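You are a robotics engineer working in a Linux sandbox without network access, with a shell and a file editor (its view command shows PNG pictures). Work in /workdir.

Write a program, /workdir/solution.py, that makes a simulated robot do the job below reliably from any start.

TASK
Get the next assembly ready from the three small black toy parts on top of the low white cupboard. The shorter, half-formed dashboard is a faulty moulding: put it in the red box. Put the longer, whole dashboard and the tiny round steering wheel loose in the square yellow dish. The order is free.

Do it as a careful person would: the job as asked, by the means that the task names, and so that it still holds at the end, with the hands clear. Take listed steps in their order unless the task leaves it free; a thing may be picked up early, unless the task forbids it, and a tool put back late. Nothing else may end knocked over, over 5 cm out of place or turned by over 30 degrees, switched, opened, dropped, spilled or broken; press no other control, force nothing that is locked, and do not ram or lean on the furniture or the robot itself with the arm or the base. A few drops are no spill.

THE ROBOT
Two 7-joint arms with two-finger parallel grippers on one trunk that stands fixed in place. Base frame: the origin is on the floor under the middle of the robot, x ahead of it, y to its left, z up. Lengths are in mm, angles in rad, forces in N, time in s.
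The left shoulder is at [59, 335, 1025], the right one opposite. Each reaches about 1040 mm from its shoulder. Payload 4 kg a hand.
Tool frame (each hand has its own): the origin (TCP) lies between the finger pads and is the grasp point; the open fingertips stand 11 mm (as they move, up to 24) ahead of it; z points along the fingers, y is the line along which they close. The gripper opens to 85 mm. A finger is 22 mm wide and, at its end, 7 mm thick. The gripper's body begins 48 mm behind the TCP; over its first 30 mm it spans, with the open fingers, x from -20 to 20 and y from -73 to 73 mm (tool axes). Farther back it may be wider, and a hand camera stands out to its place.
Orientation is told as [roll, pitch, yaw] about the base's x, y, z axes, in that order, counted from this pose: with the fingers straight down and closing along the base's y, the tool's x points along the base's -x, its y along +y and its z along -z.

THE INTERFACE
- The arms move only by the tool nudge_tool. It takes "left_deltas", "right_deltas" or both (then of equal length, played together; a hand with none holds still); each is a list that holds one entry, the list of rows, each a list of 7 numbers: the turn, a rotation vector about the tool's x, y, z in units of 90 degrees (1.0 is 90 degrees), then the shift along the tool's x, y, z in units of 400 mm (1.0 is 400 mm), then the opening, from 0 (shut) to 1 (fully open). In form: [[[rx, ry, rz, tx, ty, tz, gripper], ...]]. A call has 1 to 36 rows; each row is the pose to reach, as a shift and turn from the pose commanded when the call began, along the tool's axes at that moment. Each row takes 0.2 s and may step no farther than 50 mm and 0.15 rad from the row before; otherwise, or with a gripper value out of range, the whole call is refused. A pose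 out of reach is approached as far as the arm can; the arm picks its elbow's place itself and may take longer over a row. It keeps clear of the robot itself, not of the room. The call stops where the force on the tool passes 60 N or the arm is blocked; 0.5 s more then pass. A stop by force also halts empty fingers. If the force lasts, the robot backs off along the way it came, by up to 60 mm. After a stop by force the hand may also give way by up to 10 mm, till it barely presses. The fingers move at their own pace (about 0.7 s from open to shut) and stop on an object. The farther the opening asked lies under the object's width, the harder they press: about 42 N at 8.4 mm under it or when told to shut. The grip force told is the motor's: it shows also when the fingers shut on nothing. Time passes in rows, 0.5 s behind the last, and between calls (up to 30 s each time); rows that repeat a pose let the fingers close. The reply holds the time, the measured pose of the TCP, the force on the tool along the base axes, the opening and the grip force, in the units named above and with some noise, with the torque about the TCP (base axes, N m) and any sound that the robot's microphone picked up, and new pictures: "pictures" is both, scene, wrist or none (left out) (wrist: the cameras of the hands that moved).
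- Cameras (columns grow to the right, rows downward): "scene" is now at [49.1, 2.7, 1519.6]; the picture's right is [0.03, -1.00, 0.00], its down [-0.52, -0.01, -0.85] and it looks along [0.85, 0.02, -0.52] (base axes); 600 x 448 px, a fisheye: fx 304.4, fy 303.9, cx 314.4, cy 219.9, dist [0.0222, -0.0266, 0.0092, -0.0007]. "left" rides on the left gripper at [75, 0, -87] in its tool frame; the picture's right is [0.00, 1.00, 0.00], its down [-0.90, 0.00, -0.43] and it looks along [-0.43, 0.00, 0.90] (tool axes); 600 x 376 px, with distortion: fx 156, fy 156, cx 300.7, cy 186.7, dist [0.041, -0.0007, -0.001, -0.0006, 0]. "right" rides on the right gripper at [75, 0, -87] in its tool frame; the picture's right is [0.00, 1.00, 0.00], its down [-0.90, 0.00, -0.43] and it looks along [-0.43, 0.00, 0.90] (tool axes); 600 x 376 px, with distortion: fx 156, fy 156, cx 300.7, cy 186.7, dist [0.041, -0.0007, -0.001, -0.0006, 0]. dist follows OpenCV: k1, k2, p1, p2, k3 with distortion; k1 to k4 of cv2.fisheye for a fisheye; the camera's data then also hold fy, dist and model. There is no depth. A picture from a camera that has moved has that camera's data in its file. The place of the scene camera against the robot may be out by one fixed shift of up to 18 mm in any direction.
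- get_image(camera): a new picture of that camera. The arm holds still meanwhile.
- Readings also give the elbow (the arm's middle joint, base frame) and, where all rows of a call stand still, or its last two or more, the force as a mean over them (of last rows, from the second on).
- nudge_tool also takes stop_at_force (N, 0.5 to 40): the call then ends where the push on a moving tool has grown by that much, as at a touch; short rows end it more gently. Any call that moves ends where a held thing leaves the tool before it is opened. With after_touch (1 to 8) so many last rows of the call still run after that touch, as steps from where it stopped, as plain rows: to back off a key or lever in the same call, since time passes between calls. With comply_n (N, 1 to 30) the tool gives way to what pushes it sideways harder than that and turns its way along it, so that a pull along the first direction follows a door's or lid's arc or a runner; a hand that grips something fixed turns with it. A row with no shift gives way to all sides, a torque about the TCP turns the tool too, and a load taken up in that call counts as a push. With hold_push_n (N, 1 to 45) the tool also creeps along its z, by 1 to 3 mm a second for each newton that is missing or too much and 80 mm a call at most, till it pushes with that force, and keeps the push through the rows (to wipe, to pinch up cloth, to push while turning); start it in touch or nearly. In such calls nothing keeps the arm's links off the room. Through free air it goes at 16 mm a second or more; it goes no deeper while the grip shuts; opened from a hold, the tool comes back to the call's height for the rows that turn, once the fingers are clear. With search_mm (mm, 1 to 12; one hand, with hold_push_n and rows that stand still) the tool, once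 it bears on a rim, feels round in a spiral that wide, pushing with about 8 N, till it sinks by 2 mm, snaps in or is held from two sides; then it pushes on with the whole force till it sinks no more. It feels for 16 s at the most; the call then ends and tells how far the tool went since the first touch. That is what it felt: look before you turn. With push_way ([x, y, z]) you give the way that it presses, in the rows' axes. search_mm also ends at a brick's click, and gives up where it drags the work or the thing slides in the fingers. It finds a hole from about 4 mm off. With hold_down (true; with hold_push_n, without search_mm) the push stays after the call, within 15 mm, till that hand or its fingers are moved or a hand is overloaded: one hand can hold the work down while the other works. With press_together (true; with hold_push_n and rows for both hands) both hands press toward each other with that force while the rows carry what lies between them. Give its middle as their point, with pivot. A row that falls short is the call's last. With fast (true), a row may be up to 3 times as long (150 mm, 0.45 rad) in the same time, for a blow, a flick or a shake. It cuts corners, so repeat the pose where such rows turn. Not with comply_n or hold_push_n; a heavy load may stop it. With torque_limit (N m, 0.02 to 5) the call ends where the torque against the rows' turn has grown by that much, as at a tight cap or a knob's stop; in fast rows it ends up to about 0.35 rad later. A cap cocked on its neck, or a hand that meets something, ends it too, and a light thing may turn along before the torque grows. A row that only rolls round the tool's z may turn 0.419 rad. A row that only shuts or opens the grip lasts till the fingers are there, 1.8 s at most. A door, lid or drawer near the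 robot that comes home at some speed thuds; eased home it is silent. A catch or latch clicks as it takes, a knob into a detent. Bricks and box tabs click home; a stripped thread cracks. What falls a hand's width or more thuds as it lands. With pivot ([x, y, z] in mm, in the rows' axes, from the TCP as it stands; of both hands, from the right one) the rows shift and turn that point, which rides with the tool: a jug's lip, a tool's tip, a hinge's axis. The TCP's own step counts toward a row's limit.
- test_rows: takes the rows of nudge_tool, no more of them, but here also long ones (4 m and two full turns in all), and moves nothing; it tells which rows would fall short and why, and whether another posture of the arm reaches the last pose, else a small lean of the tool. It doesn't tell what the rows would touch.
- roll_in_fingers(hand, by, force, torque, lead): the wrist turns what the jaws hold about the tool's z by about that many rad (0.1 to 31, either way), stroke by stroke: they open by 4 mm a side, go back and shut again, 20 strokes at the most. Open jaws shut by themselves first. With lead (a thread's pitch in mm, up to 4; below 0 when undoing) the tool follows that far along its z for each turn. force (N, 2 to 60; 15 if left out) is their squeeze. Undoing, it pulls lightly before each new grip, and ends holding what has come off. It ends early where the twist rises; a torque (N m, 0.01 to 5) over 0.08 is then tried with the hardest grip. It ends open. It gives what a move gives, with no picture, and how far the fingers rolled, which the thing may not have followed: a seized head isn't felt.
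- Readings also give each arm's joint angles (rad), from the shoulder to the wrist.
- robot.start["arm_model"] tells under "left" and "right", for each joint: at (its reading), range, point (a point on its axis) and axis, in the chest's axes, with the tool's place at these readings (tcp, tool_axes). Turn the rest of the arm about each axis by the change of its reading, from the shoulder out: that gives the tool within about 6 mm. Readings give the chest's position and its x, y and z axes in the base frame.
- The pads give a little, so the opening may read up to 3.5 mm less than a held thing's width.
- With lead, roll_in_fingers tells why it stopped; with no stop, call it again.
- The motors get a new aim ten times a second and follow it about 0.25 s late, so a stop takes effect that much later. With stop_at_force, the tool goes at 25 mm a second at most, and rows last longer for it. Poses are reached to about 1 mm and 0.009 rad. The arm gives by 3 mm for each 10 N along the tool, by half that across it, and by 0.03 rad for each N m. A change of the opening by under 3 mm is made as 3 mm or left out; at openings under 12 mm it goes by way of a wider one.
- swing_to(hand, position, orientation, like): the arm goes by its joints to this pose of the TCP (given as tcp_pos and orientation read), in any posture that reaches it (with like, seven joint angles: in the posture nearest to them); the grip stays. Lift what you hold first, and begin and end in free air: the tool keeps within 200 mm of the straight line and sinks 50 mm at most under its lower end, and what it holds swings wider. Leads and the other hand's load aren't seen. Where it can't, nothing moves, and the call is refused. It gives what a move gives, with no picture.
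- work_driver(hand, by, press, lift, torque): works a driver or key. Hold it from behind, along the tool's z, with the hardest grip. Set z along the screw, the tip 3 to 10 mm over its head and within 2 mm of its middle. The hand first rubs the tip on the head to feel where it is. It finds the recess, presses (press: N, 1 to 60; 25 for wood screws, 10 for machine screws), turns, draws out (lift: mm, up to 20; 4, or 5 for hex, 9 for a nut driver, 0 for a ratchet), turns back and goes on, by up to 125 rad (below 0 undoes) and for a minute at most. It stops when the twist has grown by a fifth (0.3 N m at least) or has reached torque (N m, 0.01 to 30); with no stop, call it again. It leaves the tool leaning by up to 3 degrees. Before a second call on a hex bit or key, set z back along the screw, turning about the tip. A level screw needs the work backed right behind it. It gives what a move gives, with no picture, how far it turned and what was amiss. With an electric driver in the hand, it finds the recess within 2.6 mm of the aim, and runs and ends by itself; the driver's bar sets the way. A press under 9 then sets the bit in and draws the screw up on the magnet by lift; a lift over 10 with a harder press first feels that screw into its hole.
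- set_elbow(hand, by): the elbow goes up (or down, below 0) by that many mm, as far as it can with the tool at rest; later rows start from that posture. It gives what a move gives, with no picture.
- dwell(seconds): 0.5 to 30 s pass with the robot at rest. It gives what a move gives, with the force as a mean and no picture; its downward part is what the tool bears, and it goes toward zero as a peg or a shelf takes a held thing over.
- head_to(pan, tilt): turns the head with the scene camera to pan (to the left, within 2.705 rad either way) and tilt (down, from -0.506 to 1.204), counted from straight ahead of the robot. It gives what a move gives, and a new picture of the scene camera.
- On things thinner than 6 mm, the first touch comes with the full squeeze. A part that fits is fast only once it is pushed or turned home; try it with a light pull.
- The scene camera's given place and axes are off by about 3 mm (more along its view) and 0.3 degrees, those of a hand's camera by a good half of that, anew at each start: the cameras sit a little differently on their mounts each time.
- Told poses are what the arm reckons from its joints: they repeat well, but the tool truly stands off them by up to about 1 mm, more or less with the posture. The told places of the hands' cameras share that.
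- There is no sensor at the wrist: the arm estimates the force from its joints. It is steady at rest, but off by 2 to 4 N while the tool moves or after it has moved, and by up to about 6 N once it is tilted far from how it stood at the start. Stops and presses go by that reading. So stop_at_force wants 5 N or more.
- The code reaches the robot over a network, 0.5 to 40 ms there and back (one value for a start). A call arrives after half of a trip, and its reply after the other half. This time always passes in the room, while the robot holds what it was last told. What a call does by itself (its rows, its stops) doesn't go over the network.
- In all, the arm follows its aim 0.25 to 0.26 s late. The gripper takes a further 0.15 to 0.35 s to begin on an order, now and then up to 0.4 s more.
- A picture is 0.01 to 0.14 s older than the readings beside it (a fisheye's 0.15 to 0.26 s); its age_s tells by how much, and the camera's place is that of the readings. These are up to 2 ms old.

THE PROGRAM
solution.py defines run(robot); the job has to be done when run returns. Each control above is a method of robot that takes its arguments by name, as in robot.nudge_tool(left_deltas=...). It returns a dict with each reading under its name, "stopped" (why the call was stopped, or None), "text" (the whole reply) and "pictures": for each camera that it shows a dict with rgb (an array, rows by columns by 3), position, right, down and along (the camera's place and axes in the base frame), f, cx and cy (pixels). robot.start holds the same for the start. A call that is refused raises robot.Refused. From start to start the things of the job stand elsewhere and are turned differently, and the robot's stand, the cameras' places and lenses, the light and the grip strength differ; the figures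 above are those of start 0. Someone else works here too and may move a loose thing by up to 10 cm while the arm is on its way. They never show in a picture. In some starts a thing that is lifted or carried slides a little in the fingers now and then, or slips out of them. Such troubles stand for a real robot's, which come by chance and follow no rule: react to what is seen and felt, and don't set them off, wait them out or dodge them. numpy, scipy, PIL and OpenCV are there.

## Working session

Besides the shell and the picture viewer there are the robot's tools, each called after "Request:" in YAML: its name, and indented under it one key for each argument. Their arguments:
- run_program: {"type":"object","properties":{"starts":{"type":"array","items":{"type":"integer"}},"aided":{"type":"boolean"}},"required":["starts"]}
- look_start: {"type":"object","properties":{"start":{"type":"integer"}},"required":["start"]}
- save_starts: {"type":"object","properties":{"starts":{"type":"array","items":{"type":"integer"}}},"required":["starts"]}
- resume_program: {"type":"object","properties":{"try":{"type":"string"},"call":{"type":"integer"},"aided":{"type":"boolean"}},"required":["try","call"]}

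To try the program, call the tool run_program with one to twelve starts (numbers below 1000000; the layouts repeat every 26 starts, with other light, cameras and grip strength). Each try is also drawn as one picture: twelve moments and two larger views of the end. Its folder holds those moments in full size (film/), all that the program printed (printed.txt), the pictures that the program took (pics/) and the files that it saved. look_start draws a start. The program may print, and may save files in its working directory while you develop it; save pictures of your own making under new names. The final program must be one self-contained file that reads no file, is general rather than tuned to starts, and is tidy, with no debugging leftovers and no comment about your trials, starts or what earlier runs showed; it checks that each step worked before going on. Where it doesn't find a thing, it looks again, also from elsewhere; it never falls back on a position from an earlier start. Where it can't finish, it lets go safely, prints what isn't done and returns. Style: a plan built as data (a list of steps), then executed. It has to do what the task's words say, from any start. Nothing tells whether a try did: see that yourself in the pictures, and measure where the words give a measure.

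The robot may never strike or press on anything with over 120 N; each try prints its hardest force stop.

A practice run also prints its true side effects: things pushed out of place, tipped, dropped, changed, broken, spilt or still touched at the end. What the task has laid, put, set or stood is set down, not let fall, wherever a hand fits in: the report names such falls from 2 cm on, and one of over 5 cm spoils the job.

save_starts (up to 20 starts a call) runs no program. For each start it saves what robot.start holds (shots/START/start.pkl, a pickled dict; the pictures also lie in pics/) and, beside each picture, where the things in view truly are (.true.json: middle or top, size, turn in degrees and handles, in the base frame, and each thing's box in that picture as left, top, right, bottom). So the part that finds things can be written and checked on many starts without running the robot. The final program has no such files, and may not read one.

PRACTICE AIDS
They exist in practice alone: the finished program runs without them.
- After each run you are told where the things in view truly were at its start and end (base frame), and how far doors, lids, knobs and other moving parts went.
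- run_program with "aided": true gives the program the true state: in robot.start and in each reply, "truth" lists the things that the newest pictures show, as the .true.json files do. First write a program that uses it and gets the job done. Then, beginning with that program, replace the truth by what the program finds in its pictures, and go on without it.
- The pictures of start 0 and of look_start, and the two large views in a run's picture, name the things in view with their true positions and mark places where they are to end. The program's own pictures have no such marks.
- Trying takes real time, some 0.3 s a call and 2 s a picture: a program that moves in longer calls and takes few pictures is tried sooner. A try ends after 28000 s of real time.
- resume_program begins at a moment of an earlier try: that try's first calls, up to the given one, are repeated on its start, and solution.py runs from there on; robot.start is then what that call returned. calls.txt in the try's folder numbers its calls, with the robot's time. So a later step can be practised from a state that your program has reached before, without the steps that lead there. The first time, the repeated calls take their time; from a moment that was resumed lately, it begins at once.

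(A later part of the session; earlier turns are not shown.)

View /workdir/view/a.png

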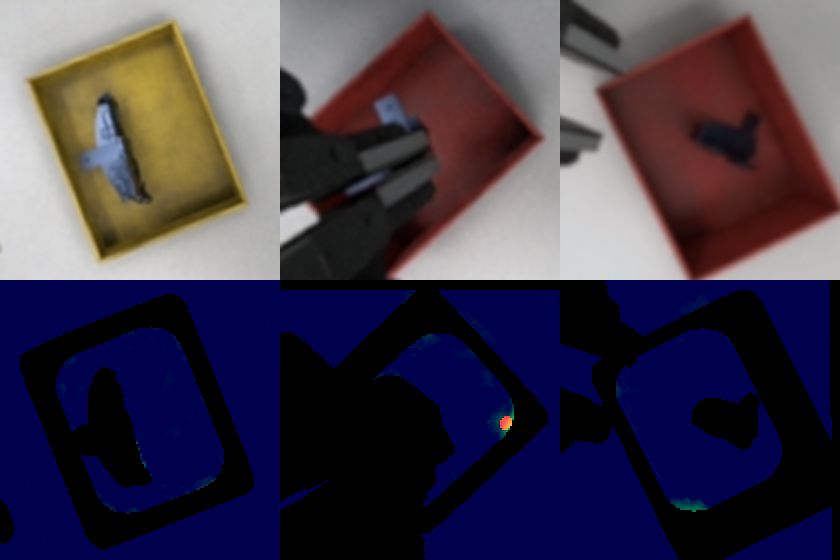

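```bash
cd /workdir && ls && wc -l src/*.py && cat src/a_base.py
```

```text
build.sh
core.py
dev.py
ed.py
geo.py
lib_exp.py
mont.py
mont2.py
pics
runs
shots
solution.py
src
start0
stat.pkl
summ.py
t_elb.py
t_mask.py
t_plan.py
t_rand.py
t_see.py
t_stat.py
t_tray.py
t_vis.py
t_why.py
view
zoom.py
  243 src/a_base.py
  347 src/b_vision.py
  125 src/c_world.py
  112 src/d_arm.py
  246 src/e_plan.py
  273 src/f_job.py
   42 src/z_dev.py
 1388 total
"""Sort three black toy parts on the cupboard into the red box and the yellow dish.

The head camera finds the cupboard; the hand cameras map its top and measure each
part and tray again just before the fingers go down. Grips, releases and the ways
between them are chosen by reach and by clearance in that map.

Lengths are in mm and angles in degrees. A pose is the vector
[x, y, z, spin, tilt_x, tilt_y]: the TCP, the heading of the hand camera's side, and
the level direction in which the fingers lean, as long as the angle of that lean.
"""
import itertools
import math
from dataclasses import dataclass, replace
from functools import cached_property, lru_cache

import cv2
import numpy as np
from scipy.optimize import least_squares
from scipy.spatial import KDTree
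from scipy.spatial.transform import Rotation


# ------------------------------------------------------------------ the job

@dataclass(frozen=True)
class Part:
    name: str
    length: float
    height: float


@dataclass(frozen=True)
class Tray:
    name: str
    colour: str
    length: float
    width: float
    height: float


@dataclass(frozen=True)
class Step:
    part: Part
    tray: Tray


WHEEL = Part("steering wheel", 11, 10)
HALF = Part("half-formed dashboard", 34, 16)
WHOLE = Part("whole dashboard", 53, 16)
BOX = Tray("red box", "red", 94, 74, 35)
DISH = Tray("yellow dish", "yellow", 94, 76, 20)

PLAN = [Step(WHEEL, DISH), Step(WHOLE, DISH), Step(HALF, BOX)]

PARTS = (WHEEL, HALF, WHOLE)
TRAYS = (BOX, DISH)
WALL = 2.0                 # thickness of a tray's walls and floor
CUPBOARD_HEIGHT = 800.0    # nominal; the fingers feel for the true height
BIN_HEIGHT = 130.0         # allowed for the blue bin
CLUTTER_HEIGHT = 76.0      # allowed for other things on the top
CARRY_HEIGHT = 45.0        # of the hand's lowest point: just over a tray's rim
TOUCH_FORCE = 6.0
ROUNDS = 3
TRIES_PER_ROUND = 4


class Setback(Exception):
    """Something did not go as planned; the step may be tried again."""


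# ------------------------------------------------------------------ geometry

def unit(angle):
    return np.array([math.cos(math.radians(angle)), math.sin(math.radians(angle))])


def bearing(vector):
    return math.degrees(math.atan2(vector[1], vector[0]))


def frame(angle):
    """Columns: the level directions along and across a heading."""
    return np.column_stack([unit(angle), unit(angle + 90)])


def at_height(points, z):
    points = np.asarray(points, float)
    return np.concatenate([points, np.full(points.shape[:-1] + (1,), float(z))], axis=-1)


def hull(points):
    """The convex outline of plane points, anticlockwise."""
    points = np.asarray(points, float)
    return points[cv2.convexHull(points.astype(np.float32), returnPoints=False).ravel()]


def outside_by(outline, points):
    """How far each point lies outside a convex outline; negative inside."""
    edges = np.roll(outline, -1, axis=0) - outline
    normals = edges[:, ::-1] * [1, -1] / np.linalg.norm(edges, axis=1)[:, None]
    return (points @ normals.T - (outline * normals).sum(axis=1)).max(axis=-1)


def along_outline(corners, spacing):
    """Points round a polygon, no farther apart than the spacing."""
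    corners = np.asarray(corners, float)
    return np.vstack([
        np.linspace(a, b, max(1, math.ceil(np.linalg.norm(b - a) / spacing)), endpoint=False)
        for a, b in zip(corners, np.roll(corners, -1, axis=0))])


def make_pose(position, spin, lean=0.0, roll=0.0):
    """Lean tips the fingers toward the camera's side; roll tips them toward one jaw."""
    return np.array([*position, spin, *(frame(spin) @ [lean, roll])], float)


def axes(pose):
    """The tool's x, y and z as columns, for one pose or for many."""
    spin, tilt_x, tilt_y = np.radians(np.moveaxis(pose[..., 3:], -1, 0))
    zero = np.zeros_like(spin)
    lean = Rotation.from_rotvec(np.stack([tilt_y, -tilt_x, zero], axis=-1)).as_matrix()
    cos, sin = np.cos(spin), np.sin(spin)
    upright = np.stack([cos, sin, zero, sin, -cos, zero, zero, zero, zero - 1], axis=-1)
    return lean @ upright.reshape(lean.shape)


def to_base(pose, points):
    """Tool points in the base frame, for one pose or for many."""
    return points @ np.swapaxes(axes(pose), -1, -2) + pose[..., None, :3]


def to_tool(pose, points):
    return (points - pose[:3]) @ axes(pose)


def lifted(pose, by):
    return pose + [0, 0, by, 0, 0, 0]


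def turn_between(start, goal):
    return abs(goal[3] - start[3]) + np.linalg.norm(goal[4:] - start[4:])


def between(start, goal, step, turn):
    """Evenly spaced poses after the start, up to the goal."""
    length = np.linalg.norm(goal[:3] - start[:3])
    count = max(1, math.ceil(max(length / step, turn_between(start, goal) / turn)))
    return np.linspace(start, goal, count + 1)[1:]


@dataclass(frozen=True, eq=False)
class Block:
    """An upright cuboid on the cupboard."""
    centre: np.ndarray
    yaw: float
    half: np.ndarray
    height: float

    @classmethod
    def around(cls, points, height, grow=0.0):
        centre, size, yaw = cv2.minAreaRect(np.asarray(points, np.float32))
        return cls(np.array(centre), yaw, np.array(size) / 2 + grow, height)

    def shrunk(self, by):
        return replace(self, half=self.half - by)

    def corners(self):
        signs = np.array([[1, 1], [-1, 1], [-1, -1], [1, -1]])
        return self.centre + (signs * self.half) @ frame(self.yaw).T

    def beyond(self, points):
        """How far level points lie outside the footprint; negative inside."""
        local = np.abs((points - self.centre) @ frame(self.yaw)) - self.half
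        return np.maximum(local[..., 0], local[..., 1])

    def distance(self, points, top, within=False):
        """How far points are from the block or, from within, from its walls."""
        aside = self.beyond(points[..., :2])
        if within:
            aside = -aside - WALL
        above = points[..., 2] - top - self.height
        inside = np.minimum(np.maximum(aside, above), 0)
        return np.hypot(np.maximum(aside, 0), np.maximum(above, 0)) + inside


# ------------------------------------------------------------------ the hand's shape

FULL_OPENING = 85.0
PAD_HALF_WIDTH = 11.0
PAD_THICKNESS = 7.5
CAMERA_IN_TOOL = np.array([75.0, 0.0, -87.0])


def tip_reach(opening):
    """How far the fingertips stand ahead of the TCP: the fingers swing on links."""
    return math.sqrt(57.5 ** 2 - (opening / 2 - 5.7) ** 2) - 33.2


def slab(x_from, x_to, outline, spacing):
    """Points on a solid with this outline in the tool's y and z."""
    rim = along_outline(outline, spacing)
    levels = np.linspace(x_from, x_to, math.ceil((x_to - x_from) / spacing) + 1)
    return np.vstack([np.column_stack([np.full(len(rim), x), rim]) for x in levels])


def link(a, b, radius):
    """The outline of a bar between two pins."""
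    ring = radius * np.array([unit(angle) for angle in range(0, 360, 60)])
    return hull(np.vstack([ring + a, ring + b]))


def box_outline(half_y, z_from, z_to):
    return [(-half_y, z_from), (half_y, z_from), (half_y, z_to), (-half_y, z_to)]


@lru_cache(maxsize=None)
def jaw_pieces(opening):
    """The convex pieces of the gripper that its own camera can see."""
    gap, tip = opening / 2, tip_reach(opening)
    crank = np.array([30.6, -83.5]) + 31.8 * unit(38.5 - 46 * opening / FULL_OPENING)
    back = gap + PAD_THICKNESS
    finger = [
        slab(-PAD_HALF_WIDTH, PAD_HALF_WIDTH,
             [(gap, tip), (back, tip), (back, tip - 38), (gap, tip - 38)], 5.5),
        slab(-8, 8, [(back, tip - 9), (back + 5, tip - 15), (back + 7, tip - 36),
                     (back, tip - 36)], 8),
        slab(-14, 14, [(gap + 1, tip - 37), (gap + 14, tip - 35), (gap + 31, tip - 46),
                       (gap + 29, tip - 56), (gap + 1, tip - 52)], 10),
        slab(-12, 12, link((gap + 25.5, tip - 51), crank, 7), 12),
        slab(-20, 20, link((back, tip - 44.5), (13.2, -77.5), 7), 14),
        slab(-14, 14, link(crank, (30.6, -83.5), 8), 14)]
    palm = slab(-30, 30, box_outline(37, -88, -60), 15)
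    return finger + [piece * [1, -1, 1] for piece in finger] + [palm]


@lru_cache(maxsize=None)
def hand_points(opening):
    """Points on the whole hand with its wrist and cameras, for a whole-number opening."""
    return np.vstack(jaw_pieces(opening) + [
        slab(-39, 39, box_outline(40, -150, -82), 20),
        slab(-47, 47, box_outline(47, -260, -150), 25),
        slab(47, 85, box_outline(48, -190, -140), 20),
        slab(50, 105, box_outline(24, -135, -74), 16)])
```

```bash
cd /workdir && cat src/b_vision.py
```

```text
# ------------------------------------------------------------------ pictures

VIEW_HEIGHT = 6.0                          # pictures are redrawn this far over the top
STEEPEST = 1.2                             # slope of the line of sight to a part
TIP_EDGE_BIAS = np.array([1.5, 0.0, 0.9])  # the fingertips show this far off their model


def disc(radius):
    return cv2.getStructuringElement(cv2.MORPH_ELLIPSE, (2 * radius + 1, 2 * radius + 1))


def grown(mask, radius):
    return cv2.dilate(mask.astype(np.uint8), disc(radius)) > 0


def opened(mask, radius):
    return cv2.morphologyEx(mask.astype(np.uint8), cv2.MORPH_OPEN, disc(radius)) > 0


def regions(mask, least):
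    """The connected regions of a mask with at least so many cells, largest first."""
    _, labels, stats, _ = cv2.connectedComponentsWithStats(mask.astype(np.uint8))
    areas = stats[:, cv2.CC_STAT_AREA]
    return [labels == k for k in np.argsort(-areas) if k > 0 and areas[k] >= least]


class Picture:
    """A camera picture, with the given convex solids marked as being in the way."""

    def __init__(self, data, solids=(), mount_error=0.0):
        self.data = data
        self.eye = np.asarray(data["position"], float) + mount_error
        self.rgb = np.asarray(data["rgb"], np.float32)
        hidden = np.zeros(self.rgb.shape[:2], np.uint8)
        for solid in solids:
            pixels = np.round(self.project(solid)).astype(np.int32)
            cv2.fillConvexPoly(hidden, cv2.convexHull(pixels), 1)
        self.free = ~grown(hidden, 2)

    def project(self, points):
        data, k = self.data, self.data["dist"]
        rays = points - self.eye
        x, y, z = (rays @ np.asarray(data[axis]) for axis in ("right", "down", "along"))
        if data["model"] == "fisheye":
            radius = np.maximum(np.hypot(x, y), 1e-6)
            angle = np.arctan2(radius, z)
            scale = angle * np.polyval([k[3], k[2], k[1], k[0], 1], angle ** 2) / radius
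            u, v = x * scale, y * scale
        else:
            a, b = np.clip(np.stack([x, y]) / np.maximum(z, 1e-3), -4, 4)
            r2 = a * a + b * b
            scale = np.polyval([k[4], k[1], k[0], 1], r2)
            u = a * scale + 2 * k[2] * a * b + k[3] * (r2 + 2 * a * a)
            v = b * scale + k[2] * (r2 + 2 * b * b) + 2 * k[3] * a * b
        return np.stack([data["cx"] + data["f"] * u, data["cy"] + data["fy"] * v], axis=-1)


def find_mount_error(pictures, pose, opening):
    """How far a hand camera sits off its told place, in tool axes, by where the fingertips show.

    The pose is that of the last picture; the others help to give a bright backdrop.
    """
    grey = np.max([picture.rgb.mean(axis=2) for picture in pictures], axis=0)
    grey = cv2.GaussianBlur(grey, (0, 0), 1.0)
    edges = np.hypot(*np.gradient(grey))
    x, gap, tip = PAD_HALF_WIDTH, opening / 2, tip_reach(opening)
    corners = [(x, gap + PAD_THICKNESS, tip - 8), (x, gap + PAD_THICKNESS, tip), (x, gap, tip),
               (-x, gap, tip), (-x, gap, tip - 14)]
    finger = np.vstack([np.linspace(a, b, 8) for a, b in zip(corners, corners[1:])])
    outline = np.vstack([finger, finger * [1, -1, 1]])
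    error = np.zeros(3)
    for step in (1.0, 0.2):
        tried = error + step * np.array(list(itertools.product(range(-8, 9), repeat=3)))
        pixels = pictures[-1].project(to_base(pose, outline - tried[:, None]))
        match = cv2.remap(edges, pixels.astype(np.float32), None, cv2.INTER_CUBIC).mean(axis=1)
        error = tried[np.argmax(match * (1 - (tried ** 2).sum(axis=1) / 2000))]
    return error - TIP_EDGE_BIAS


class PlanView:
    """A picture redrawn onto a level plane, in colours relative to the white top."""

    def __init__(self, picture, low, high, top, step=1.0):
        self.eye, self.top, self.step = picture.eye, top, step
        self.depth = self.eye[2] - top - VIEW_HEIGHT
        self.xy = np.stack(np.meshgrid(np.arange(low[0], high[0], step),
                                       np.arange(low[1], high[1], step)), axis=-1)
        pixels = picture.project(at_height(self.xy, top + VIEW_HEIGHT)).astype(np.float32)
        rgb = cv2.remap(picture.rgb, pixels, None, cv2.INTER_CUBIC,
                        borderMode=cv2.BORDER_REPLICATE)
        self.seen = cv2.remap(picture.free.astype(np.uint8), pixels, None, cv2.INTER_NEAREST) > 0
        white = np.ones(3)
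        if self.seen.any():
            shown = rgb[self.seen]
            paleness = shown.min(axis=1)
            white = np.median(shown[paleness >= np.percentile(paleness, 75)], axis=0)
        rgb = cv2.GaussianBlur(rgb / np.maximum(white, 1).astype(np.float32), (0, 0), 0.6)
        self.red, self.green, self.blue = cv2.split(rgb)

    def slope(self, place):
        """How far the line of sight to a place runs sideways for each mm that it falls."""
        return (place - self.eye[:2]) / self.depth

    def vagueness(self, place):
        """Grows with the camera's distance and slant."""
        return self.depth * (1 + 2 * np.linalg.norm(self.slope(place)))

    def apparent(self, points, height):
        """Where level points at this height over the top show in the view."""
        distance = max(self.eye[2] - self.top - height, 0.1 * self.depth)
        return self.eye[:2] + (points - self.eye[:2]) * self.depth / distance

    def silhouette(self, block):
        return hull(np.vstack([self.apparent(block.corners(), z) for z in (0, block.height)]))

    def covered_by(self, outline):
        mask = np.zeros(self.seen.shape, np.uint8)
        cells = np.round((outline - self.xy[0, 0]) / self.step).astype(np.int32)
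        return cv2.fillConvexPoly(mask, cells, 1) > 0

    def floor_of(self, tray):
        """The part of a tray's floor that shows, without its shaded corners."""
        inner = tray.shrunk(WALL + 2).corners()
        return self.seen & opened(self.covered_by(self.apparent(inner, WALL))
                                  & self.covered_by(self.apparent(inner, tray.height)), 16)

    def coloured(self, colour):
        r, g, b = self.red, self.green, self.blue
        if colour == "red":
            mask = (r - g > 0.15) & (r - g > 0.6 * (r - b))
        elif colour == "yellow":
            mask = (g - b > 0.14) & (r - b > 0.18) & (g > 0.6 * r)
        elif colour == "blue":
            mask = (b - r > 0.17) & (b > 1.6 * r)
        else:
            mask = (np.minimum(r, b) > 0.68) & (np.abs(g - r) < 0.08) & (np.abs(g - b) < 0.08)
        return mask & self.seen

    def tray_coloured(self):
        return (self.coloured("red") | self.coloured("yellow")) & (self.blue < 0.55 * self.red)


def find_cupboard(picture, top):
    """The rough outline of the white top round the trays, from the head's picture."""
    view = PlanView(picture, (400, -750), (1200, 600), top, step=3.0)
    trays = grown(opened(view.tray_coloured(), 2), 6)
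    tops = regions(opened(view.coloured("white"), 3), 8000)
    if not tops or not trays.any():
        return None
    return Block.around(view.xy[max(tops, key=lambda region: (trays & region).sum())], 0.0)


def map_top(views):
    """The top's outline, and blocks round whatever hides it in all the views."""
    xy = views[0].xy
    bare = np.any([opened(view.coloured("white"), 3) for view in views], axis=0)
    tops = regions(opened(bare, 5), 60000)
    if not tops:
        return None, []
    outline = Block.around(xy[tops[0]], 0.0)
    seen = np.any([view.seen for view in views], axis=0)
    blue = np.any([view.coloured("blue") for view in views], axis=0)
    trays = np.any([opened(view.tray_coloured(), 4) for view in views], axis=0)
    taken = opened(seen & ~bare & ~grown(trays, 6) & (outline.beyond(xy) < -8), 6)
    return outline, [
        Block.around(xy[region], BIN_HEIGHT if blue[region].mean() > 0.5 else CLUTTER_HEIGHT, 4.0)
        for region in regions(taken, 2000)]


def tray_patch(view, tray):
    """The largest patch of a tray's colour together with its loose pieces, or None."""
    deep = view.tray_coloured()
    pieces = [piece for piece in regions(opened(view.coloured(tray.colour), 1), 120)
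              if deep[piece].mean() > 0.4]
    if not pieces:
        return None
    middle = view.xy[pieces[0]].mean(axis=0)
    return np.any([piece for piece in pieces
                   if np.linalg.norm(view.xy[piece].mean(axis=0) - middle) < 110], axis=0)


def fit_tray(view, tray, patch, earlier):
    """Fit the tray's known shape to the edge of its patch; None if too little shows."""
    border = patch & grown(~patch, 1)
    outline = hull(view.xy[border])
    edge = view.xy[border & ~grown(~view.seen, 3)]
    edge = edge[outside_by(outline, edge) > -2.0][::2]
    if len(edge) < 45:
        return None

    def block(guess):
        return Block(guess[:2], guess[2], np.array([tray.length, tray.width]) / 2, tray.height)

    def misfit(guess):
        return outside_by(view.silhouette(block(guess)), edge)

    def cost(fit):
        turned = earlier is not None and abs(math.sin(math.radians(fit.x[2] - earlier.yaw))) > 0.5
        return fit.cost / len(edge) + 0.3 * turned

    middle = outline.mean(axis=0)
    middle = middle - view.slope(middle) * (tray.height / 2 - VIEW_HEIGHT)
    guesses = [np.append(middle, yaw) for yaw in (0.0, 45.0, 90.0, 135.0)]
    if earlier is not None:
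        guesses.append(np.append(earlier.centre, earlier.yaw))
    best = min((least_squares(misfit, guess, loss="soft_l1", max_nfev=40) for guess in guesses),
               key=cost)
    close = np.abs(best.fun) < 2.5
    if close.mean() < 0.75 or np.linalg.svd(best.jac[close], compute_uv=False)[-1] < 1.5:
        return None
    return block(best.x)


@dataclass(frozen=True, eq=False)
class Sighting:
    """A part as seen from above.

    Back is the heading of a dashboard's straight wall or of a tipped wheel's stem,
    and None for a wheel that lies level.
    """
    part: Part
    centre: np.ndarray
    cells: np.ndarray
    back: object
    likeness: float = 1.0

    @cached_property
    def tree(self):
        return KDTree(self.cells)

    def distance(self, points, floor):
        """The least distance from the points to the part, where that is small."""
        above = np.maximum(points[..., 2] - floor - self.part.height, 0)
        near = (above < 50) & (np.abs(points[..., :2] - self.centre).max(axis=-1) < 80)
        return np.hypot(self.tree.query(points[near][:, :2])[0], above[near]).min(initial=50.0)


def straight_side(cells):
    """The heading toward the side along which the shape is fullest."""
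    headings = np.arange(0.0, 360.0, 2.0)
    reach = cells @ np.array([unit(heading) for heading in headings]).T
    depth = np.percentile(reach, 98, axis=0) - reach
    return headings[np.argmax(np.clip(1 - depth / 7.0, 0, 1).sum(axis=0))]


def draw_wheel(heading, tilt, slope):
    """The wheel's darkness in cells of 0.25 mm round the middle of its ring."""
    turn = Rotation.from_euler("yz", [-tilt, heading], degrees=True)
    drawing = np.zeros((97, 97), np.float32)

    def cells(points):
        points = turn.apply(points)
        return np.round(48 + 4 * (points[:, :2] + points[:, 2:] * slope)).astype(np.int32)

    ring = cells(at_height([5 * unit(angle) for angle in range(0, 360, 15)], 0))
    cv2.fillConvexPoly(drawing, ring, 0.4)
    cv2.polylines(drawing, [ring], True, 1.0, 4)
    for length, thickness in ((3, 14), (8, 7)):
        cv2.polylines(drawing, [cells([[0, 0, 0], [0, 0, -length]])], False, 1.0, thickness)
    return drawing


def specks(values):
    """How dark the small specks in a picture are; lines and large shapes give nothing."""
    levels = []
    for angle in range(0, 180, 15):
        ends = np.round([11 + 11 * unit(angle), 11 - 11 * unit(angle)]).astype(np.int32)
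        line = cv2.polylines(np.zeros((23, 23), np.uint8), [ends], False, 1)
        levels.append(cv2.morphologyEx(values, cv2.MORPH_CLOSE, line | line[::-1, ::-1]))
    return np.clip(1 - values / np.maximum(np.min(levels, axis=0), 0.02), 0, 1)


def fit_wheel(view, darkness, speck):
    """Match drawings of the wheel, level and tipped, to the speck at a place."""
    slope = view.slope(speck)
    patch = cv2.getRectSubPix(darkness, (33, 33), tuple(speck - view.xy[0, 0]))
    patch = cv2.resize(patch, (66, 66), interpolation=cv2.INTER_CUBIC)
    stances = [(None, 0, 8.0)] + [(heading, 60, 5.0) for heading in range(0, 360, 15)]
    matches = []
    for (heading, tilt, ring_height), blur in itertools.product(stances, (3.5, 6.0)):
        drawing = cv2.GaussianBlur(draw_wheel(heading or 0, tilt, slope), (0, 0), blur)[::2, ::2]
        _, score, _, corner = cv2.minMaxLoc(cv2.matchTemplate(patch, drawing, cv2.TM_CCOEFF_NORMED))
        centre = speck + (np.array(corner) - 8.5) / 2 - slope * (ring_height - VIEW_HEIGHT)
        matches.append((score, centre, heading))
    score, centre, heading = max(matches, key=lambda match: match[0])
    middle = centre if heading is None else centre + 2 * unit(heading)
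    cells = middle + [radius * unit(angle) for radius in (2, 5.5) for angle in range(0, 360, 20)]
    return Sighting(WHEEL, centre, cells, heading, score)


def find_wheels(view, darkness, ground):
    """Specks on the ground that look like the wheel."""
    smooth = cv2.GaussianBlur(darkness, (0, 0), 3)
    clear = cv2.blur(ground.astype(np.float32), (13, 13)) > 0.72
    peaks = (smooth == cv2.dilate(smooth, disc(8))) & (smooth > 0.15) & clear & ~grown(~view.seen, 7)
    fits = [fit_wheel(view, darkness, speck) for speck in view.xy[peaks]
            if np.linalg.norm(view.slope(speck)) < STEEPEST]
    return [fit for fit in fits if fit.likeness > 0.82]


def dark_shapes(view, ground, tinted):
    """Shapes too large for the wheel that darken the white top or dull a tray's tinted floor."""
    if tinted:
        tint = (view.red - view.blue) / (view.red + view.blue + 0.05)
        darkness = 1 - tint / max(np.percentile(tint[ground], 70), 0.1)
        dark = darkness > 0.65
    else:
        kernel = np.ones((45, 45), np.uint8)
        bright = cv2.erode(np.where(ground, cv2.dilate(view.red * ground, kernel), np.float32(9)), kernel)
        sheen = (view.blue > 1.22 * view.red) & (view.red < 0.85 * bright)
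        dark = (view.red < 0.55 * bright) | sheen
    return [shape for shape in regions(dark & ground, 150) if np.ptp(view.xy[shape], axis=0).max() > 17]


def measure_dashboard(view, ground, shape):
    """The dashboard that a shape is as long as; None if it is neither, or is partly hidden."""
    rim = grown(shape, 2) & ~shape
    cells = view.xy[shape]
    centre = cells.mean(axis=0)
    slope = view.slope(centre)
    if not view.seen[rim].all() or ground[rim].mean() < 0.7 or np.linalg.norm(slope) > STEEPEST:
        return None
    back = straight_side(cells)
    width, length = np.ptp(cells @ frame(back), axis=0) + 1
    length -= 7 * abs(slope @ unit(back + 90))
    if not 10 < width < 48 or len(cells) < 8 * length:
        return None
    part = min((HALF, WHOLE), key=lambda part: abs(length - part.length))
    likeness = 1 - abs(length - part.length) / 50
    return Sighting(part, centre, cells, back, likeness) if likeness > 0.78 else None


def find_parts(view, top, floors):
    """The parts that show on the top and on the trays' floors, and where these are empty."""
    found, plain = [], np.zeros_like(top)
    for ground in [top] + floors:
        if ground.sum() < 400:
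            continue
        plain |= ground
        for shape in dark_shapes(view, ground, tinted=ground is not top):
            found.append(measure_dashboard(view, ground, shape))
            plain &= ~grown(shape, 3)
    darkness = specks(view.red) * plain
    found = [sighting for sighting in found if sighting is not None]
    return found + find_wheels(view, darkness, plain), plain & ~grown(darkness > 0.2, 2)
```

```bash
cd /workdir && cat src/c_world.py src/d_arm.py
```

```text
# ------------------------------------------------------------------ the map

LEAST_GAP = 2.5
EASY_GAP = 9.0
SHARP = 450.0   # views less vague than this are trusted over older ones


def crowding(gap):
    """The cost of passing something this close."""
    return np.where(gap < LEAST_GAP, np.inf, (np.maximum(EASY_GAP - gap, 0) / 2.5) ** 2)


class World:
    """What is known of the cupboard's top and of the things on it."""

    def __init__(self, outline):
        self.top = CUPBOARD_HEIGHT
        self.outline = outline
        self.clutter = []
        self.fences = []
        self.things = {}       # a Block for each tray, a Sighting for each part
        self.vagueness = {}
        self.last_place = {}

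    def view_of(self, picture):
        corners = self.outline.corners()
        return PlanView(picture, corners.min(axis=0) - 80, corners.max(axis=0) + 80, self.top)

    def lay_out(self, views):
        """Map the top, and fence off the room beyond its two ends."""
        outline, clutter = map_top(views)
        if outline is None:
            raise Setback("the cupboard's top does not show in the hand's pictures")
        sideways = frame(outline.yaw)[:, np.argmax(outline.half)]
        fences = [Block(outline.centre + end * (outline.half.max() + 175) * sideways,
                        bearing(sideways), np.array([100.0, outline.half.min()]), 1000.0)
                  for end in (-1, 1)]
        self.outline, self.clutter, self.fences = outline, clutter, fences

    def take_in(self, view):
        """Bring the map up to date with a view; tell which things it shows."""
        shown = set()
        bare = view.seen & (self.outline.beyond(view.xy) < -10)
        for block in self.clutter:
            bare &= ~view.covered_by(view.silhouette(block))
        floors = []
        for tray in TRAYS:
            patch = tray_patch(view, tray)
            if patch is None:
                continue
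            bare &= ~grown(view.covered_by(hull(view.xy[patch])), 3)
            block = fit_tray(view, tray, patch, self.things.get(tray))
            if block is not None and self.outline.beyond(block.centre) < 0:
                self.record(tray, block, view)
                shown.add(tray)
                if view.vagueness(block.centre) < SHARP:
                    floors.append(view.floor_of(block))
        sightings, empty = find_parts(view, bare, floors)
        for part in PARTS:
            sighting = self.recognise(part, sightings, view, empty)
            if sighting is not None:
                self.record(part, sighting, view)
                shown.add(part)
        return shown

    def recognise(self, part, sightings, view, empty):
        """The sighting that is this part. It counts as moved only if its place shows empty."""
        known = self.things.get(part)
        if known is not None:
            near = [sighting for sighting in sightings
                    if np.linalg.norm(sighting.centre - known.centre) < 8 + sighting.part.length / 3]
            if near:
                sightings = near
            elif (view.vagueness(known.centre) < SHARP
                  and empty[view.covered_by(hull(known.cells))].mean() > 0.8):
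                del self.things[part]
            else:
                return None
        return max((sighting for sighting in sightings if sighting.part is part),
                   key=lambda sighting: sighting.likeness, default=None)

    def record(self, thing, finding, view):
        known, vagueness = self.things.get(thing), view.vagueness(finding.centre)
        if (known is None or vagueness < max(SHARP, self.vagueness[thing])
                or np.linalg.norm(finding.centre - known.centre) > 25):
            self.things[thing] = finding
            self.vagueness[thing] = vagueness
            self.last_place[thing] = finding.centre

    def tray_at(self, place):
        return next((tray for tray in TRAYS
                     if tray in self.things and self.things[tray].beyond(place) < 0), None)

    def floor_at(self, place):
        return self.top + (WALL if self.tray_at(place) else 0.0)

    def is_done(self, step):
        sighting = self.things.get(step.part)
        return (sighting is not None and self.tray_at(sighting.centre) is step.tray
                and self.things[step.tray].beyond(sighting.cells).max() < 2)

    def gap(self, points, ignore=(), inside=None):
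        """The least distance from the points to anything; from roughly known things, half of it."""
        gaps = [block.distance(points, self.top).min() / 2 for block in self.clutter + self.fences]
        for thing, finding in self.things.items():
            if thing in ignore:
                continue
            if thing in TRAYS:
                gaps.append(finding.distance(points, self.top, within=thing is inside).min())
            else:
                gaps.append(finding.distance(points, self.floor_at(finding.centre)))
        return min(gaps, default=math.inf)

    def spots(self, spacing, margin):
        """Places spread over the top, away from its edges and from the clutter."""
        steps = [np.linspace(margin - half, half - margin, math.ceil(2 * (half - margin) / spacing) + 1)
                 for half in self.outline.half]
        places = self.outline.centre + np.array(list(itertools.product(*steps))) @ frame(self.outline.yaw).T
        return [place for place in places if all(block.beyond(place) > 15 for block in self.clutter)]

    def free_spots(self):
        """Places where a part or the fingers have plenty of room."""
        return [place for place in self.spots(40, 70) if self.gap(at_height([place], self.top)) > 45]


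# ------------------------------------------------------------------ the arms

ROWS_PER_CALL = 20
ROW_TURN = 7.5
HELD_WIDTH = 0.6   # jaws that were told to shut read more than this on a part


class Arm:
    """One arm: where it is, where it reaches, and the calls that move it."""

    def __init__(self, robot, hand):
        self.robot, self.hand = robot, hand
        self.side = 1 if hand == "left" else -1
        model = robot.start["arm_model"][hand]
        joints = np.array(model["point"])
        shoulder = np.append(joints[0, :2], joints[1, 2])
        self.shoulder = robot.start["chest position"] + shoulder @ np.array(robot.start["chest axes"])
        self.upper_arm, self.forearm, self.hand_length = np.linalg.norm(
            np.diff([shoulder, joints[3], joints[5], model["tcp"]], axis=0), axis=1)
        self.rest = make_pose([330, 360 * self.side, 1050], 0)
        self.pose = make_pose([0, 0, 0], -180 * self.side)
        self.opening = FULL_OPENING
        self.mount_error = np.zeros(3)
        self.load = None
        self.note(robot.start)

    def note(self, reply):
        """Take the pose and the width of the jaws from a reply."""
        turn = Rotation.from_euler("xyz", reply[self.hand + "_orientation"])
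        fingers = turn.apply([0, 0, -1])
        angle = math.degrees(math.acos(min(-fingers[2], 1.0)))
        tilt = angle * unit(bearing(fingers))
        upright = Rotation.from_rotvec([-tilt[1], tilt[0], 0], degrees=True) * turn
        spun = (bearing(upright.apply([-1, 0, 0])) - self.pose[3] + 180) % 360 - 180
        self.pose = np.array([*reply[self.hand + "_tcp_pos"], self.pose[3] + spun, *tilt])
        self.width = reply[self.hand + "_grip_width"]

    def move(self, goal, opening=None, step=40.0, settle=1, **options):
        """Go straight to a pose; tell whether nothing stopped the arm on the way."""
        if opening is not None:
            self.opening = opening
        poses = np.vstack([between(self.pose, goal, step, ROW_TURN)] + [goal] * settle)
        for part in np.array_split(poses, math.ceil(len(poses) / ROWS_PER_CALL)):
            tool = axes(self.pose)
            rows = np.column_stack([
                Rotation.from_matrix(tool.T @ axes(part)).as_rotvec(degrees=True) / 90,
                (part[:, :3] - self.pose[:3]) @ tool / 400,
                np.full(len(part), self.opening / FULL_OPENING)])
            try:
                reply = self.robot.nudge_tool(**{self.hand + "_deltas": [rows.tolist()]}, **options)
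            except self.robot.Refused as refusal:
                raise Setback(f"a move was refused: {refusal}") from refusal
            self.note(reply)
            if reply["stopped"]:
                return False
        return True

    def set_jaws(self, opening):
        self.move(self.pose, opening, settle=6)

    def is_at(self, goal):
        return np.linalg.norm(self.pose[:3] - goal[:3]) < 3 and turn_between(self.pose, goal) < 4

    def holds(self):
        return self.load is not None and self.width > HELD_WIDTH

    def body(self):
        """Points on the hand and on what it holds, in the tool frame."""
        hand = hand_points(round(np.clip(self.width, 0, FULL_OPENING)))
        return hand if self.load is None else np.vstack([hand, self.load.points])

    def snapshot(self):
        return self.robot.get_image(camera=self.hand)["pictures"][self.hand]

    def picture(self, data, pose):
        """A hand picture, with the camera's place put right and the hand itself masked."""
        solids = list(jaw_pieces(round(np.clip(self.width, 0, FULL_OPENING))))
        if self.load is not None:
            solids.append(self.load.points)
        return Picture(data, [to_base(pose, solid) for solid in solids], axes(pose) @ self.mount_error)

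    def heading_to(self, place):
        return bearing(place - self.shoulder[:2])

    def strain(self, poses):
        """The cost of each pose for the arm; endless where it is out of reach.

        The elbow swings out as the arm stretches and as the hand twists inward, and
        must not swing far, since the room is not known there.
        """
        fingers = axes(poses)[..., 2]
        to_wrist = poses[..., :3] - self.hand_length * fingers - self.shoulder
        stretch = np.linalg.norm(to_wrist, axis=-1)
        spare = self.upper_arm + self.forearm - stretch
        twist = self.side * (np.degrees(np.arctan2(to_wrist[..., 1], to_wrist[..., 0])) - poses[..., 3])
        swing = np.radians(np.clip((stretch - 350) / 7, 0, 35) + 0.35 * np.maximum(twist, 0))
        along = to_wrist / stretch[..., None]
        out = self.side * np.cross([0, 0, 1], along)
        out /= np.linalg.norm(out, axis=-1, keepdims=True)
        up = self.side * np.cross(along, out)
        ahead = (stretch ** 2 + self.upper_arm ** 2 - self.forearm ** 2) / (2 * stretch)
        radius = np.sqrt(np.maximum(self.upper_arm ** 2 - ahead ** 2, 0))
        elbow = (ahead[..., None] * along + (radius * np.cos(swing))[..., None] * up
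                 + (radius * np.sin(swing))[..., None] * out)
        jut = self.side * elbow[..., 1]
        bend = np.degrees(np.arccos(np.clip(((to_wrist - elbow) * fingers).sum(axis=-1) / self.forearm, -1, 1)))
        cost = ((np.maximum(40 - spare, 0) / 15) ** 2 + (twist / 70) ** 2
                + (np.maximum(25 - bend, 0) / 7) ** 2 + (np.maximum(jut - 100, 0) / 25) ** 2)
        beyond = (spare < 13) | (stretch < 340) | (np.abs(twist) > 125) | (bend > 108) | (jut > 170)
        return np.where(beyond, np.inf, cost)
```

```bash
cd /workdir && cat src/e_plan.py
```

```text
# ------------------------------------------------------------------ choosing poses

RELEASE_GAP = 9.0     # the jaws open by this much to let go
LONGEST_FALL = 18.0   # of a part that is let go where the hand cannot get lower


@dataclass(frozen=True, eq=False)
class Grasp:
    """One way to take a part: where the pads meet it, and along which heading they close."""
    place: np.ndarray
    heading: float
    opening: float
    width: float
    clearance: float
    contact_height: float
    cost: float


@dataclass(frozen=True, eq=False)
class Load:
    """A held part: points on it in the tool frame, those of its underside first."""
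    part: Part
    points: np.ndarray
    width: float
    lean: float

    @classmethod
    def gripped(cls, sighting, floor, pose, width):
        """The part as the jaws will hold it: shutting drags its back against one pad."""
        _, sparse = np.unique(np.floor(sighting.cells / 4), axis=0, return_index=True)
        cells = np.vstack([hull(sighting.cells), sighting.cells[sparse]])
        points = to_tool(pose, np.vstack([at_height(cells, floor + z) for z in (0, sighting.part.height)]))
        sign = 1 if sighting.back is None or unit(sighting.back) @ axes(pose)[:2, 1] > 0 else -1
        points[:, 1] += sign * (width / 2 + 1.5 - (sign * points[:, 1]).max())
        return cls(sighting.part, points, width, pose[4:] @ unit(pose[3]))


def grasps_for(sighting):
    """The wheel is taken across its ring, a dashboard by its ends or across its wall."""
    if sighting.part is WHEEL and sighting.back is None:
        return [Grasp(sighting.centre, heading, 24, 11, 2.0, 7, 0) for heading in range(0, 360, 15)]
    if sighting.part is WHEEL:
        return [Grasp(sighting.centre, sighting.back + side + skew, 24, 11, 1.5, 5, (skew / 8) ** 2)
                for side in (-90, 90) for skew in (-15, 0, 15)]
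    turn = frame(sighting.back)
    local = sighting.cells @ turn
    low, high = local.min(axis=0), local.max(axis=0)
    (depth, length), middle = high - low, (low + high) / 2
    tab = local[local[:, 0] < low[0] + 6, 1].mean()
    ends = turn @ [high[0] - 5, middle[1]]
    if sighting.part is WHOLE:
        across, width, clearance = turn @ [middle[0], tab], depth - 2, 2.0
    else:
        across, width, clearance = turn @ [middle[0], (middle[1] + tab) / 2], 3.5, 3.5
    return ([Grasp(ends, sighting.back + side, min(length + 15, FULL_OPENING), length - 2, 2.5, 8, 0)
             for side in (-90, 90)]
            + [Grasp(across, sighting.back + side + skew, depth + 14, width, clearance, 8,
                     1.5 + (skew / 8) ** 2)
               for side in (0, 180) for skew in (-10, 0, 10)])


def grasp_pose(grasp, spin, lean, floor):
    """The pose whose leaning pads cover the part, their lowest corners just off the floor."""
    slant = math.radians(max(lean, 0.1))
    height = grasp.contact_height - grasp.clearance
    behind = -height * math.tan(slant)
    ahead = min(height / math.tan(slant), 2 * PAD_HALF_WIDTH / math.cos(slant) + behind)
    corner = at_height(grasp.place - unit(spin) * (behind + ahead) / 2, floor + grasp.clearance)
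    pose = make_pose(corner, spin, lean)
    pose[:3] -= axes(pose) @ [-PAD_HALF_WIDTH, 0, tip_reach(grasp.width)]
    return pose


def cheapest(costs, surcharge):
    """The least cost plus surcharge, and its index.

    Surcharges are reckoned only while they can matter, and for ever fewer of the dearer options.
    """
    order = np.argsort(costs)[:np.isfinite(costs).sum()]
    if len(order) > 300:
        order = order[np.unique(np.geomspace(1, len(order), 400).astype(int)) - 1]
    least, best = math.inf, None
    for index in order:
        if costs[index] >= least:
            break
        total = costs[index] + surcharge(index)
        if total < least:
            least, best = total, index
    return least, best


def hover_over(pose, body, top):
    """The pose straight above from which the hand can go across at carrying height."""
    return lifted(pose, max(top + CARRY_HEIGHT - to_base(pose, body)[:, 2].min(), 0))


class Planner:
    """Chooses viewpoints, grips, releases and routes by reach and by clearance."""

    def __init__(self, world):
        self.world = world
        self.failures = []

    def distrust(self, poses):
        """The cost of being like a pose in which something went wrong."""
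        cost = np.zeros(len(poses))
        for failed in self.failures:
            cost += 4 * np.exp(-(((poses - failed) / [40, 40, 40, 15, 10, 10]) ** 2).sum(axis=1))
        return cost

    def viewpoint(self, arms, place, distance, current=None):
        """An arm and a pose from which its camera looks down on a place."""
        world, target = self.world, at_height(place, self.world.top)
        options, costs = [], []
        for arm, turn, lean, aim in itertools.product(arms, range(-75, 76, 25), range(5, 56, 5), (8, 16)):
            pose = make_pose(target, arm.heading_to(place) + turn, lean)
            sight = np.array([-math.sin(math.radians(aim)), 0, math.cos(math.radians(aim))])
            pose[:3] -= axes(pose) @ (CAMERA_IN_TOOL + distance * sight)
            options.append((arm, pose))
            costs.append(((lean - aim) / 10) ** 2 + arm.strain(pose) + 2 * (arm is not current))

        def surcharge(index):
            arm, pose = options[index]
            sight = np.linspace(target, to_base(pose, CAMERA_IN_TOOL[None])[0], 15)
            hidden = any(block.distance(sight, world.top).min() < 0 for block in world.clutter)
            return crowding(world.gap(to_base(pose, arm.body()))) + 10 * hidden

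        _, best = cheapest(costs + self.distrust(np.array([pose for _, pose in options])), surcharge)
        if best is None:
            raise Setback("a place to look at is out of reach")
        return options[best]

    def release(self, arm, load, target, aside):
        """The cost and the pose for setting a load down in a tray or on a free spot.

        With aside, it goes toward a corner, to leave room for the next part.
        """
        world = self.world
        inside, floor = world.tray_at(target.centre), world.floor_at(target.centre)
        opened_hand = hand_points(round(min(load.width + RELEASE_GAP, FULL_OPENING)))
        body = np.vstack([load.points, hand_points(round(load.width))[:len(opened_hand) // 8],
                          opened_hand])
        facing = arm.heading_to(target.centre)
        spins = facing + np.arange(-120, 121, 7.5) + (target.yaw - facing) % 7.5
        turns = np.array([frame(spin) for spin in spins])
        into_tray = frame(target.yaw).T @ turns
        shifts = np.array(list(itertools.product((-1, -0.75, -0.4, 0, 0.4, 0.75, 1), repeat=2)))
        poses, costs = [], []
        for change, roll in itertools.product(range(-24, 25, 8), range(-20, 21, 10)):
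            lean = load.lean + change
            if not -8 <= lean <= 55:
                continue
            points = to_base(make_pose(np.zeros(3), 0, lean, roll), body)
            underside = points[:len(load.points) // 2]
            for drop in (0, 5, 10, 16):
                z = floor + 1.0 + drop - points[:, 2].min()
                fall = z + underside[:, 2].mean() - floor
                if fall > LONGEST_FALL:
                    continue
                low = points[points[:, 2] + z < world.top + max(target.height, 10) + 4, :2]
                spread = into_tray @ hull(np.vstack([low, underside[:, :2]])).T
                middle = (spread.max(axis=2) + spread.min(axis=2)) / 2
                slack = target.half - WALL - np.ptp(spread, axis=2) / 2
                play = np.maximum(slack - 5, 0)
                play[play < 2] = 0
                spin, shift = np.nonzero((slack.min(axis=1) >= LEAST_GAP)[:, None]
                                         & ((play[:, None] > 0) | (shifts == 0)).all(axis=2))
                offsets = shifts[shift] * play[spin]
                poses.append(np.column_stack([
                    target.centre + (offsets - middle[spin]) @ frame(target.yaw).T,
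                    np.full(len(spin), z), spins[spin], turns[spin] @ [lean, roll]]))
                off_centre = np.linalg.norm(offsets, axis=1) / 12
                costs.append((fall / 5) ** 2 + (change / 16) ** 2 + (roll / 12) ** 2
                             + crowding((slack[spin] - np.abs(offsets)).min(axis=1))
                             + (3 - off_centre if aside else off_centre))
        if not sum(map(len, costs)):
            return math.inf, None
        poses, costs = np.vstack(poses), np.concatenate(costs)
        costs += self.distrust(poses) + arm.strain(lifted(poses, CARRY_HEIGHT))
        cost, best = cheapest(costs, lambda index: crowding(
            world.gap(to_base(poses[index], body), ignore=(load.part, inside))))
        return cost, None if best is None else poses[best]

    def grip(self, arms, part, target, aside):
        """An arm, a grasp and its pose, such that the part can then be set down in the target."""
        world, sighting = self.world, self.world.things[part]
        inside, floor = world.tray_at(sighting.centre), world.floor_at(sighting.centre)
        options, costs = [], []
        for arm, grasp, lean in itertools.product(arms, grasps_for(sighting), range(0, 49, 8)):
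            facing = arm.heading_to(grasp.place)
            pose = grasp_pose(grasp, facing + (grasp.heading + 90 - facing + 180) % 360 - 180, lean, floor)
            options.append((arm, grasp, pose))
            costs.append(grasp.cost + (lean / 25) ** 2
                         + max(arm.strain(pose), arm.strain(lifted(pose, CARRY_HEIGHT))))
        releases = {}

        def surcharge(index):
            arm, grasp, pose = options[index]
            points = np.vstack([to_base(pose, hand_points(round(opening)))
                                for opening in (grasp.opening, grasp.width)])
            cost = crowding(world.gap(points, ignore=(part,), inside=inside))
            if math.isinf(cost):
                return cost
            load = Load.gripped(sighting, floor, pose, grasp.width)
            kind = (arm, round(load.lean), part is WHEEL or round((grasp.heading - sighting.back) / 90))
            if kind not in releases:
                releases[kind] = self.release(arm, load, target, aside)[0]
            return cost + releases[kind]

        cost, best = cheapest(costs + self.distrust(np.array([pose for _, _, pose in options])), surcharge)
        return cost, None if best is None else options[best]

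    def route(self, arm, goal):
        """The corners of a clear way to the goal. A load stays low and over the top."""
        world, start, body = self.world, arm.pose, arm.body()
        ignore = () if arm.load is None else (arm.load.part,)
        routes = [[goal]]
        for rise in (0, 40, 100, 170):
            height = min(start[2], goal[2]) + rise
            first, last = (lifted(pose, max(height - pose[2], 0)) for pose in (start, goal))
            for dx, dy in itertools.product((0, -70, -150, 70), (0, -90, 90)):
                routes.append([first, (first + last) / 2 + [dx, dy, 0, 0, 0, 0], last, goal])
        routes = [[b for a, b in zip([start] + corners, corners) if b is corners[-1] or np.any(a != b)]
                  for corners in routes]
        costs = []
        for corners in routes:
            legs = np.linalg.norm(np.diff([start] + corners, axis=0)[:, :3], axis=1)
            climb = max(corner[2] for corner in corners) - max(start[2], goal[2])
            costs.append(legs.sum() / 100 + 0.1 * len(legs) + max(climb, 0) / 10 * bool(ignore))
        ends = min(world.gap(to_base(pose, body), ignore) for pose in (start, goal))

        def surcharge(index):
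            corners = routes[index]
            poses = np.vstack([between(a, b, 15, 8) for a, b in zip([start] + corners, corners)])
            if np.isinf(arm.strain(poses[min(4, len(poses) - 1):])).any():
                return math.inf
            if ignore and world.outline.beyond(poses[:, :2]).max() > -10:
                return math.inf
            return crowding(world.gap(to_base(poses, body), ignore) + max(EASY_GAP - ends, 0))

        _, best = cheapest(np.array(costs), surcharge)
        if best is None:
            raise Setback("no clear way for the hand")
        return routes[best]
```

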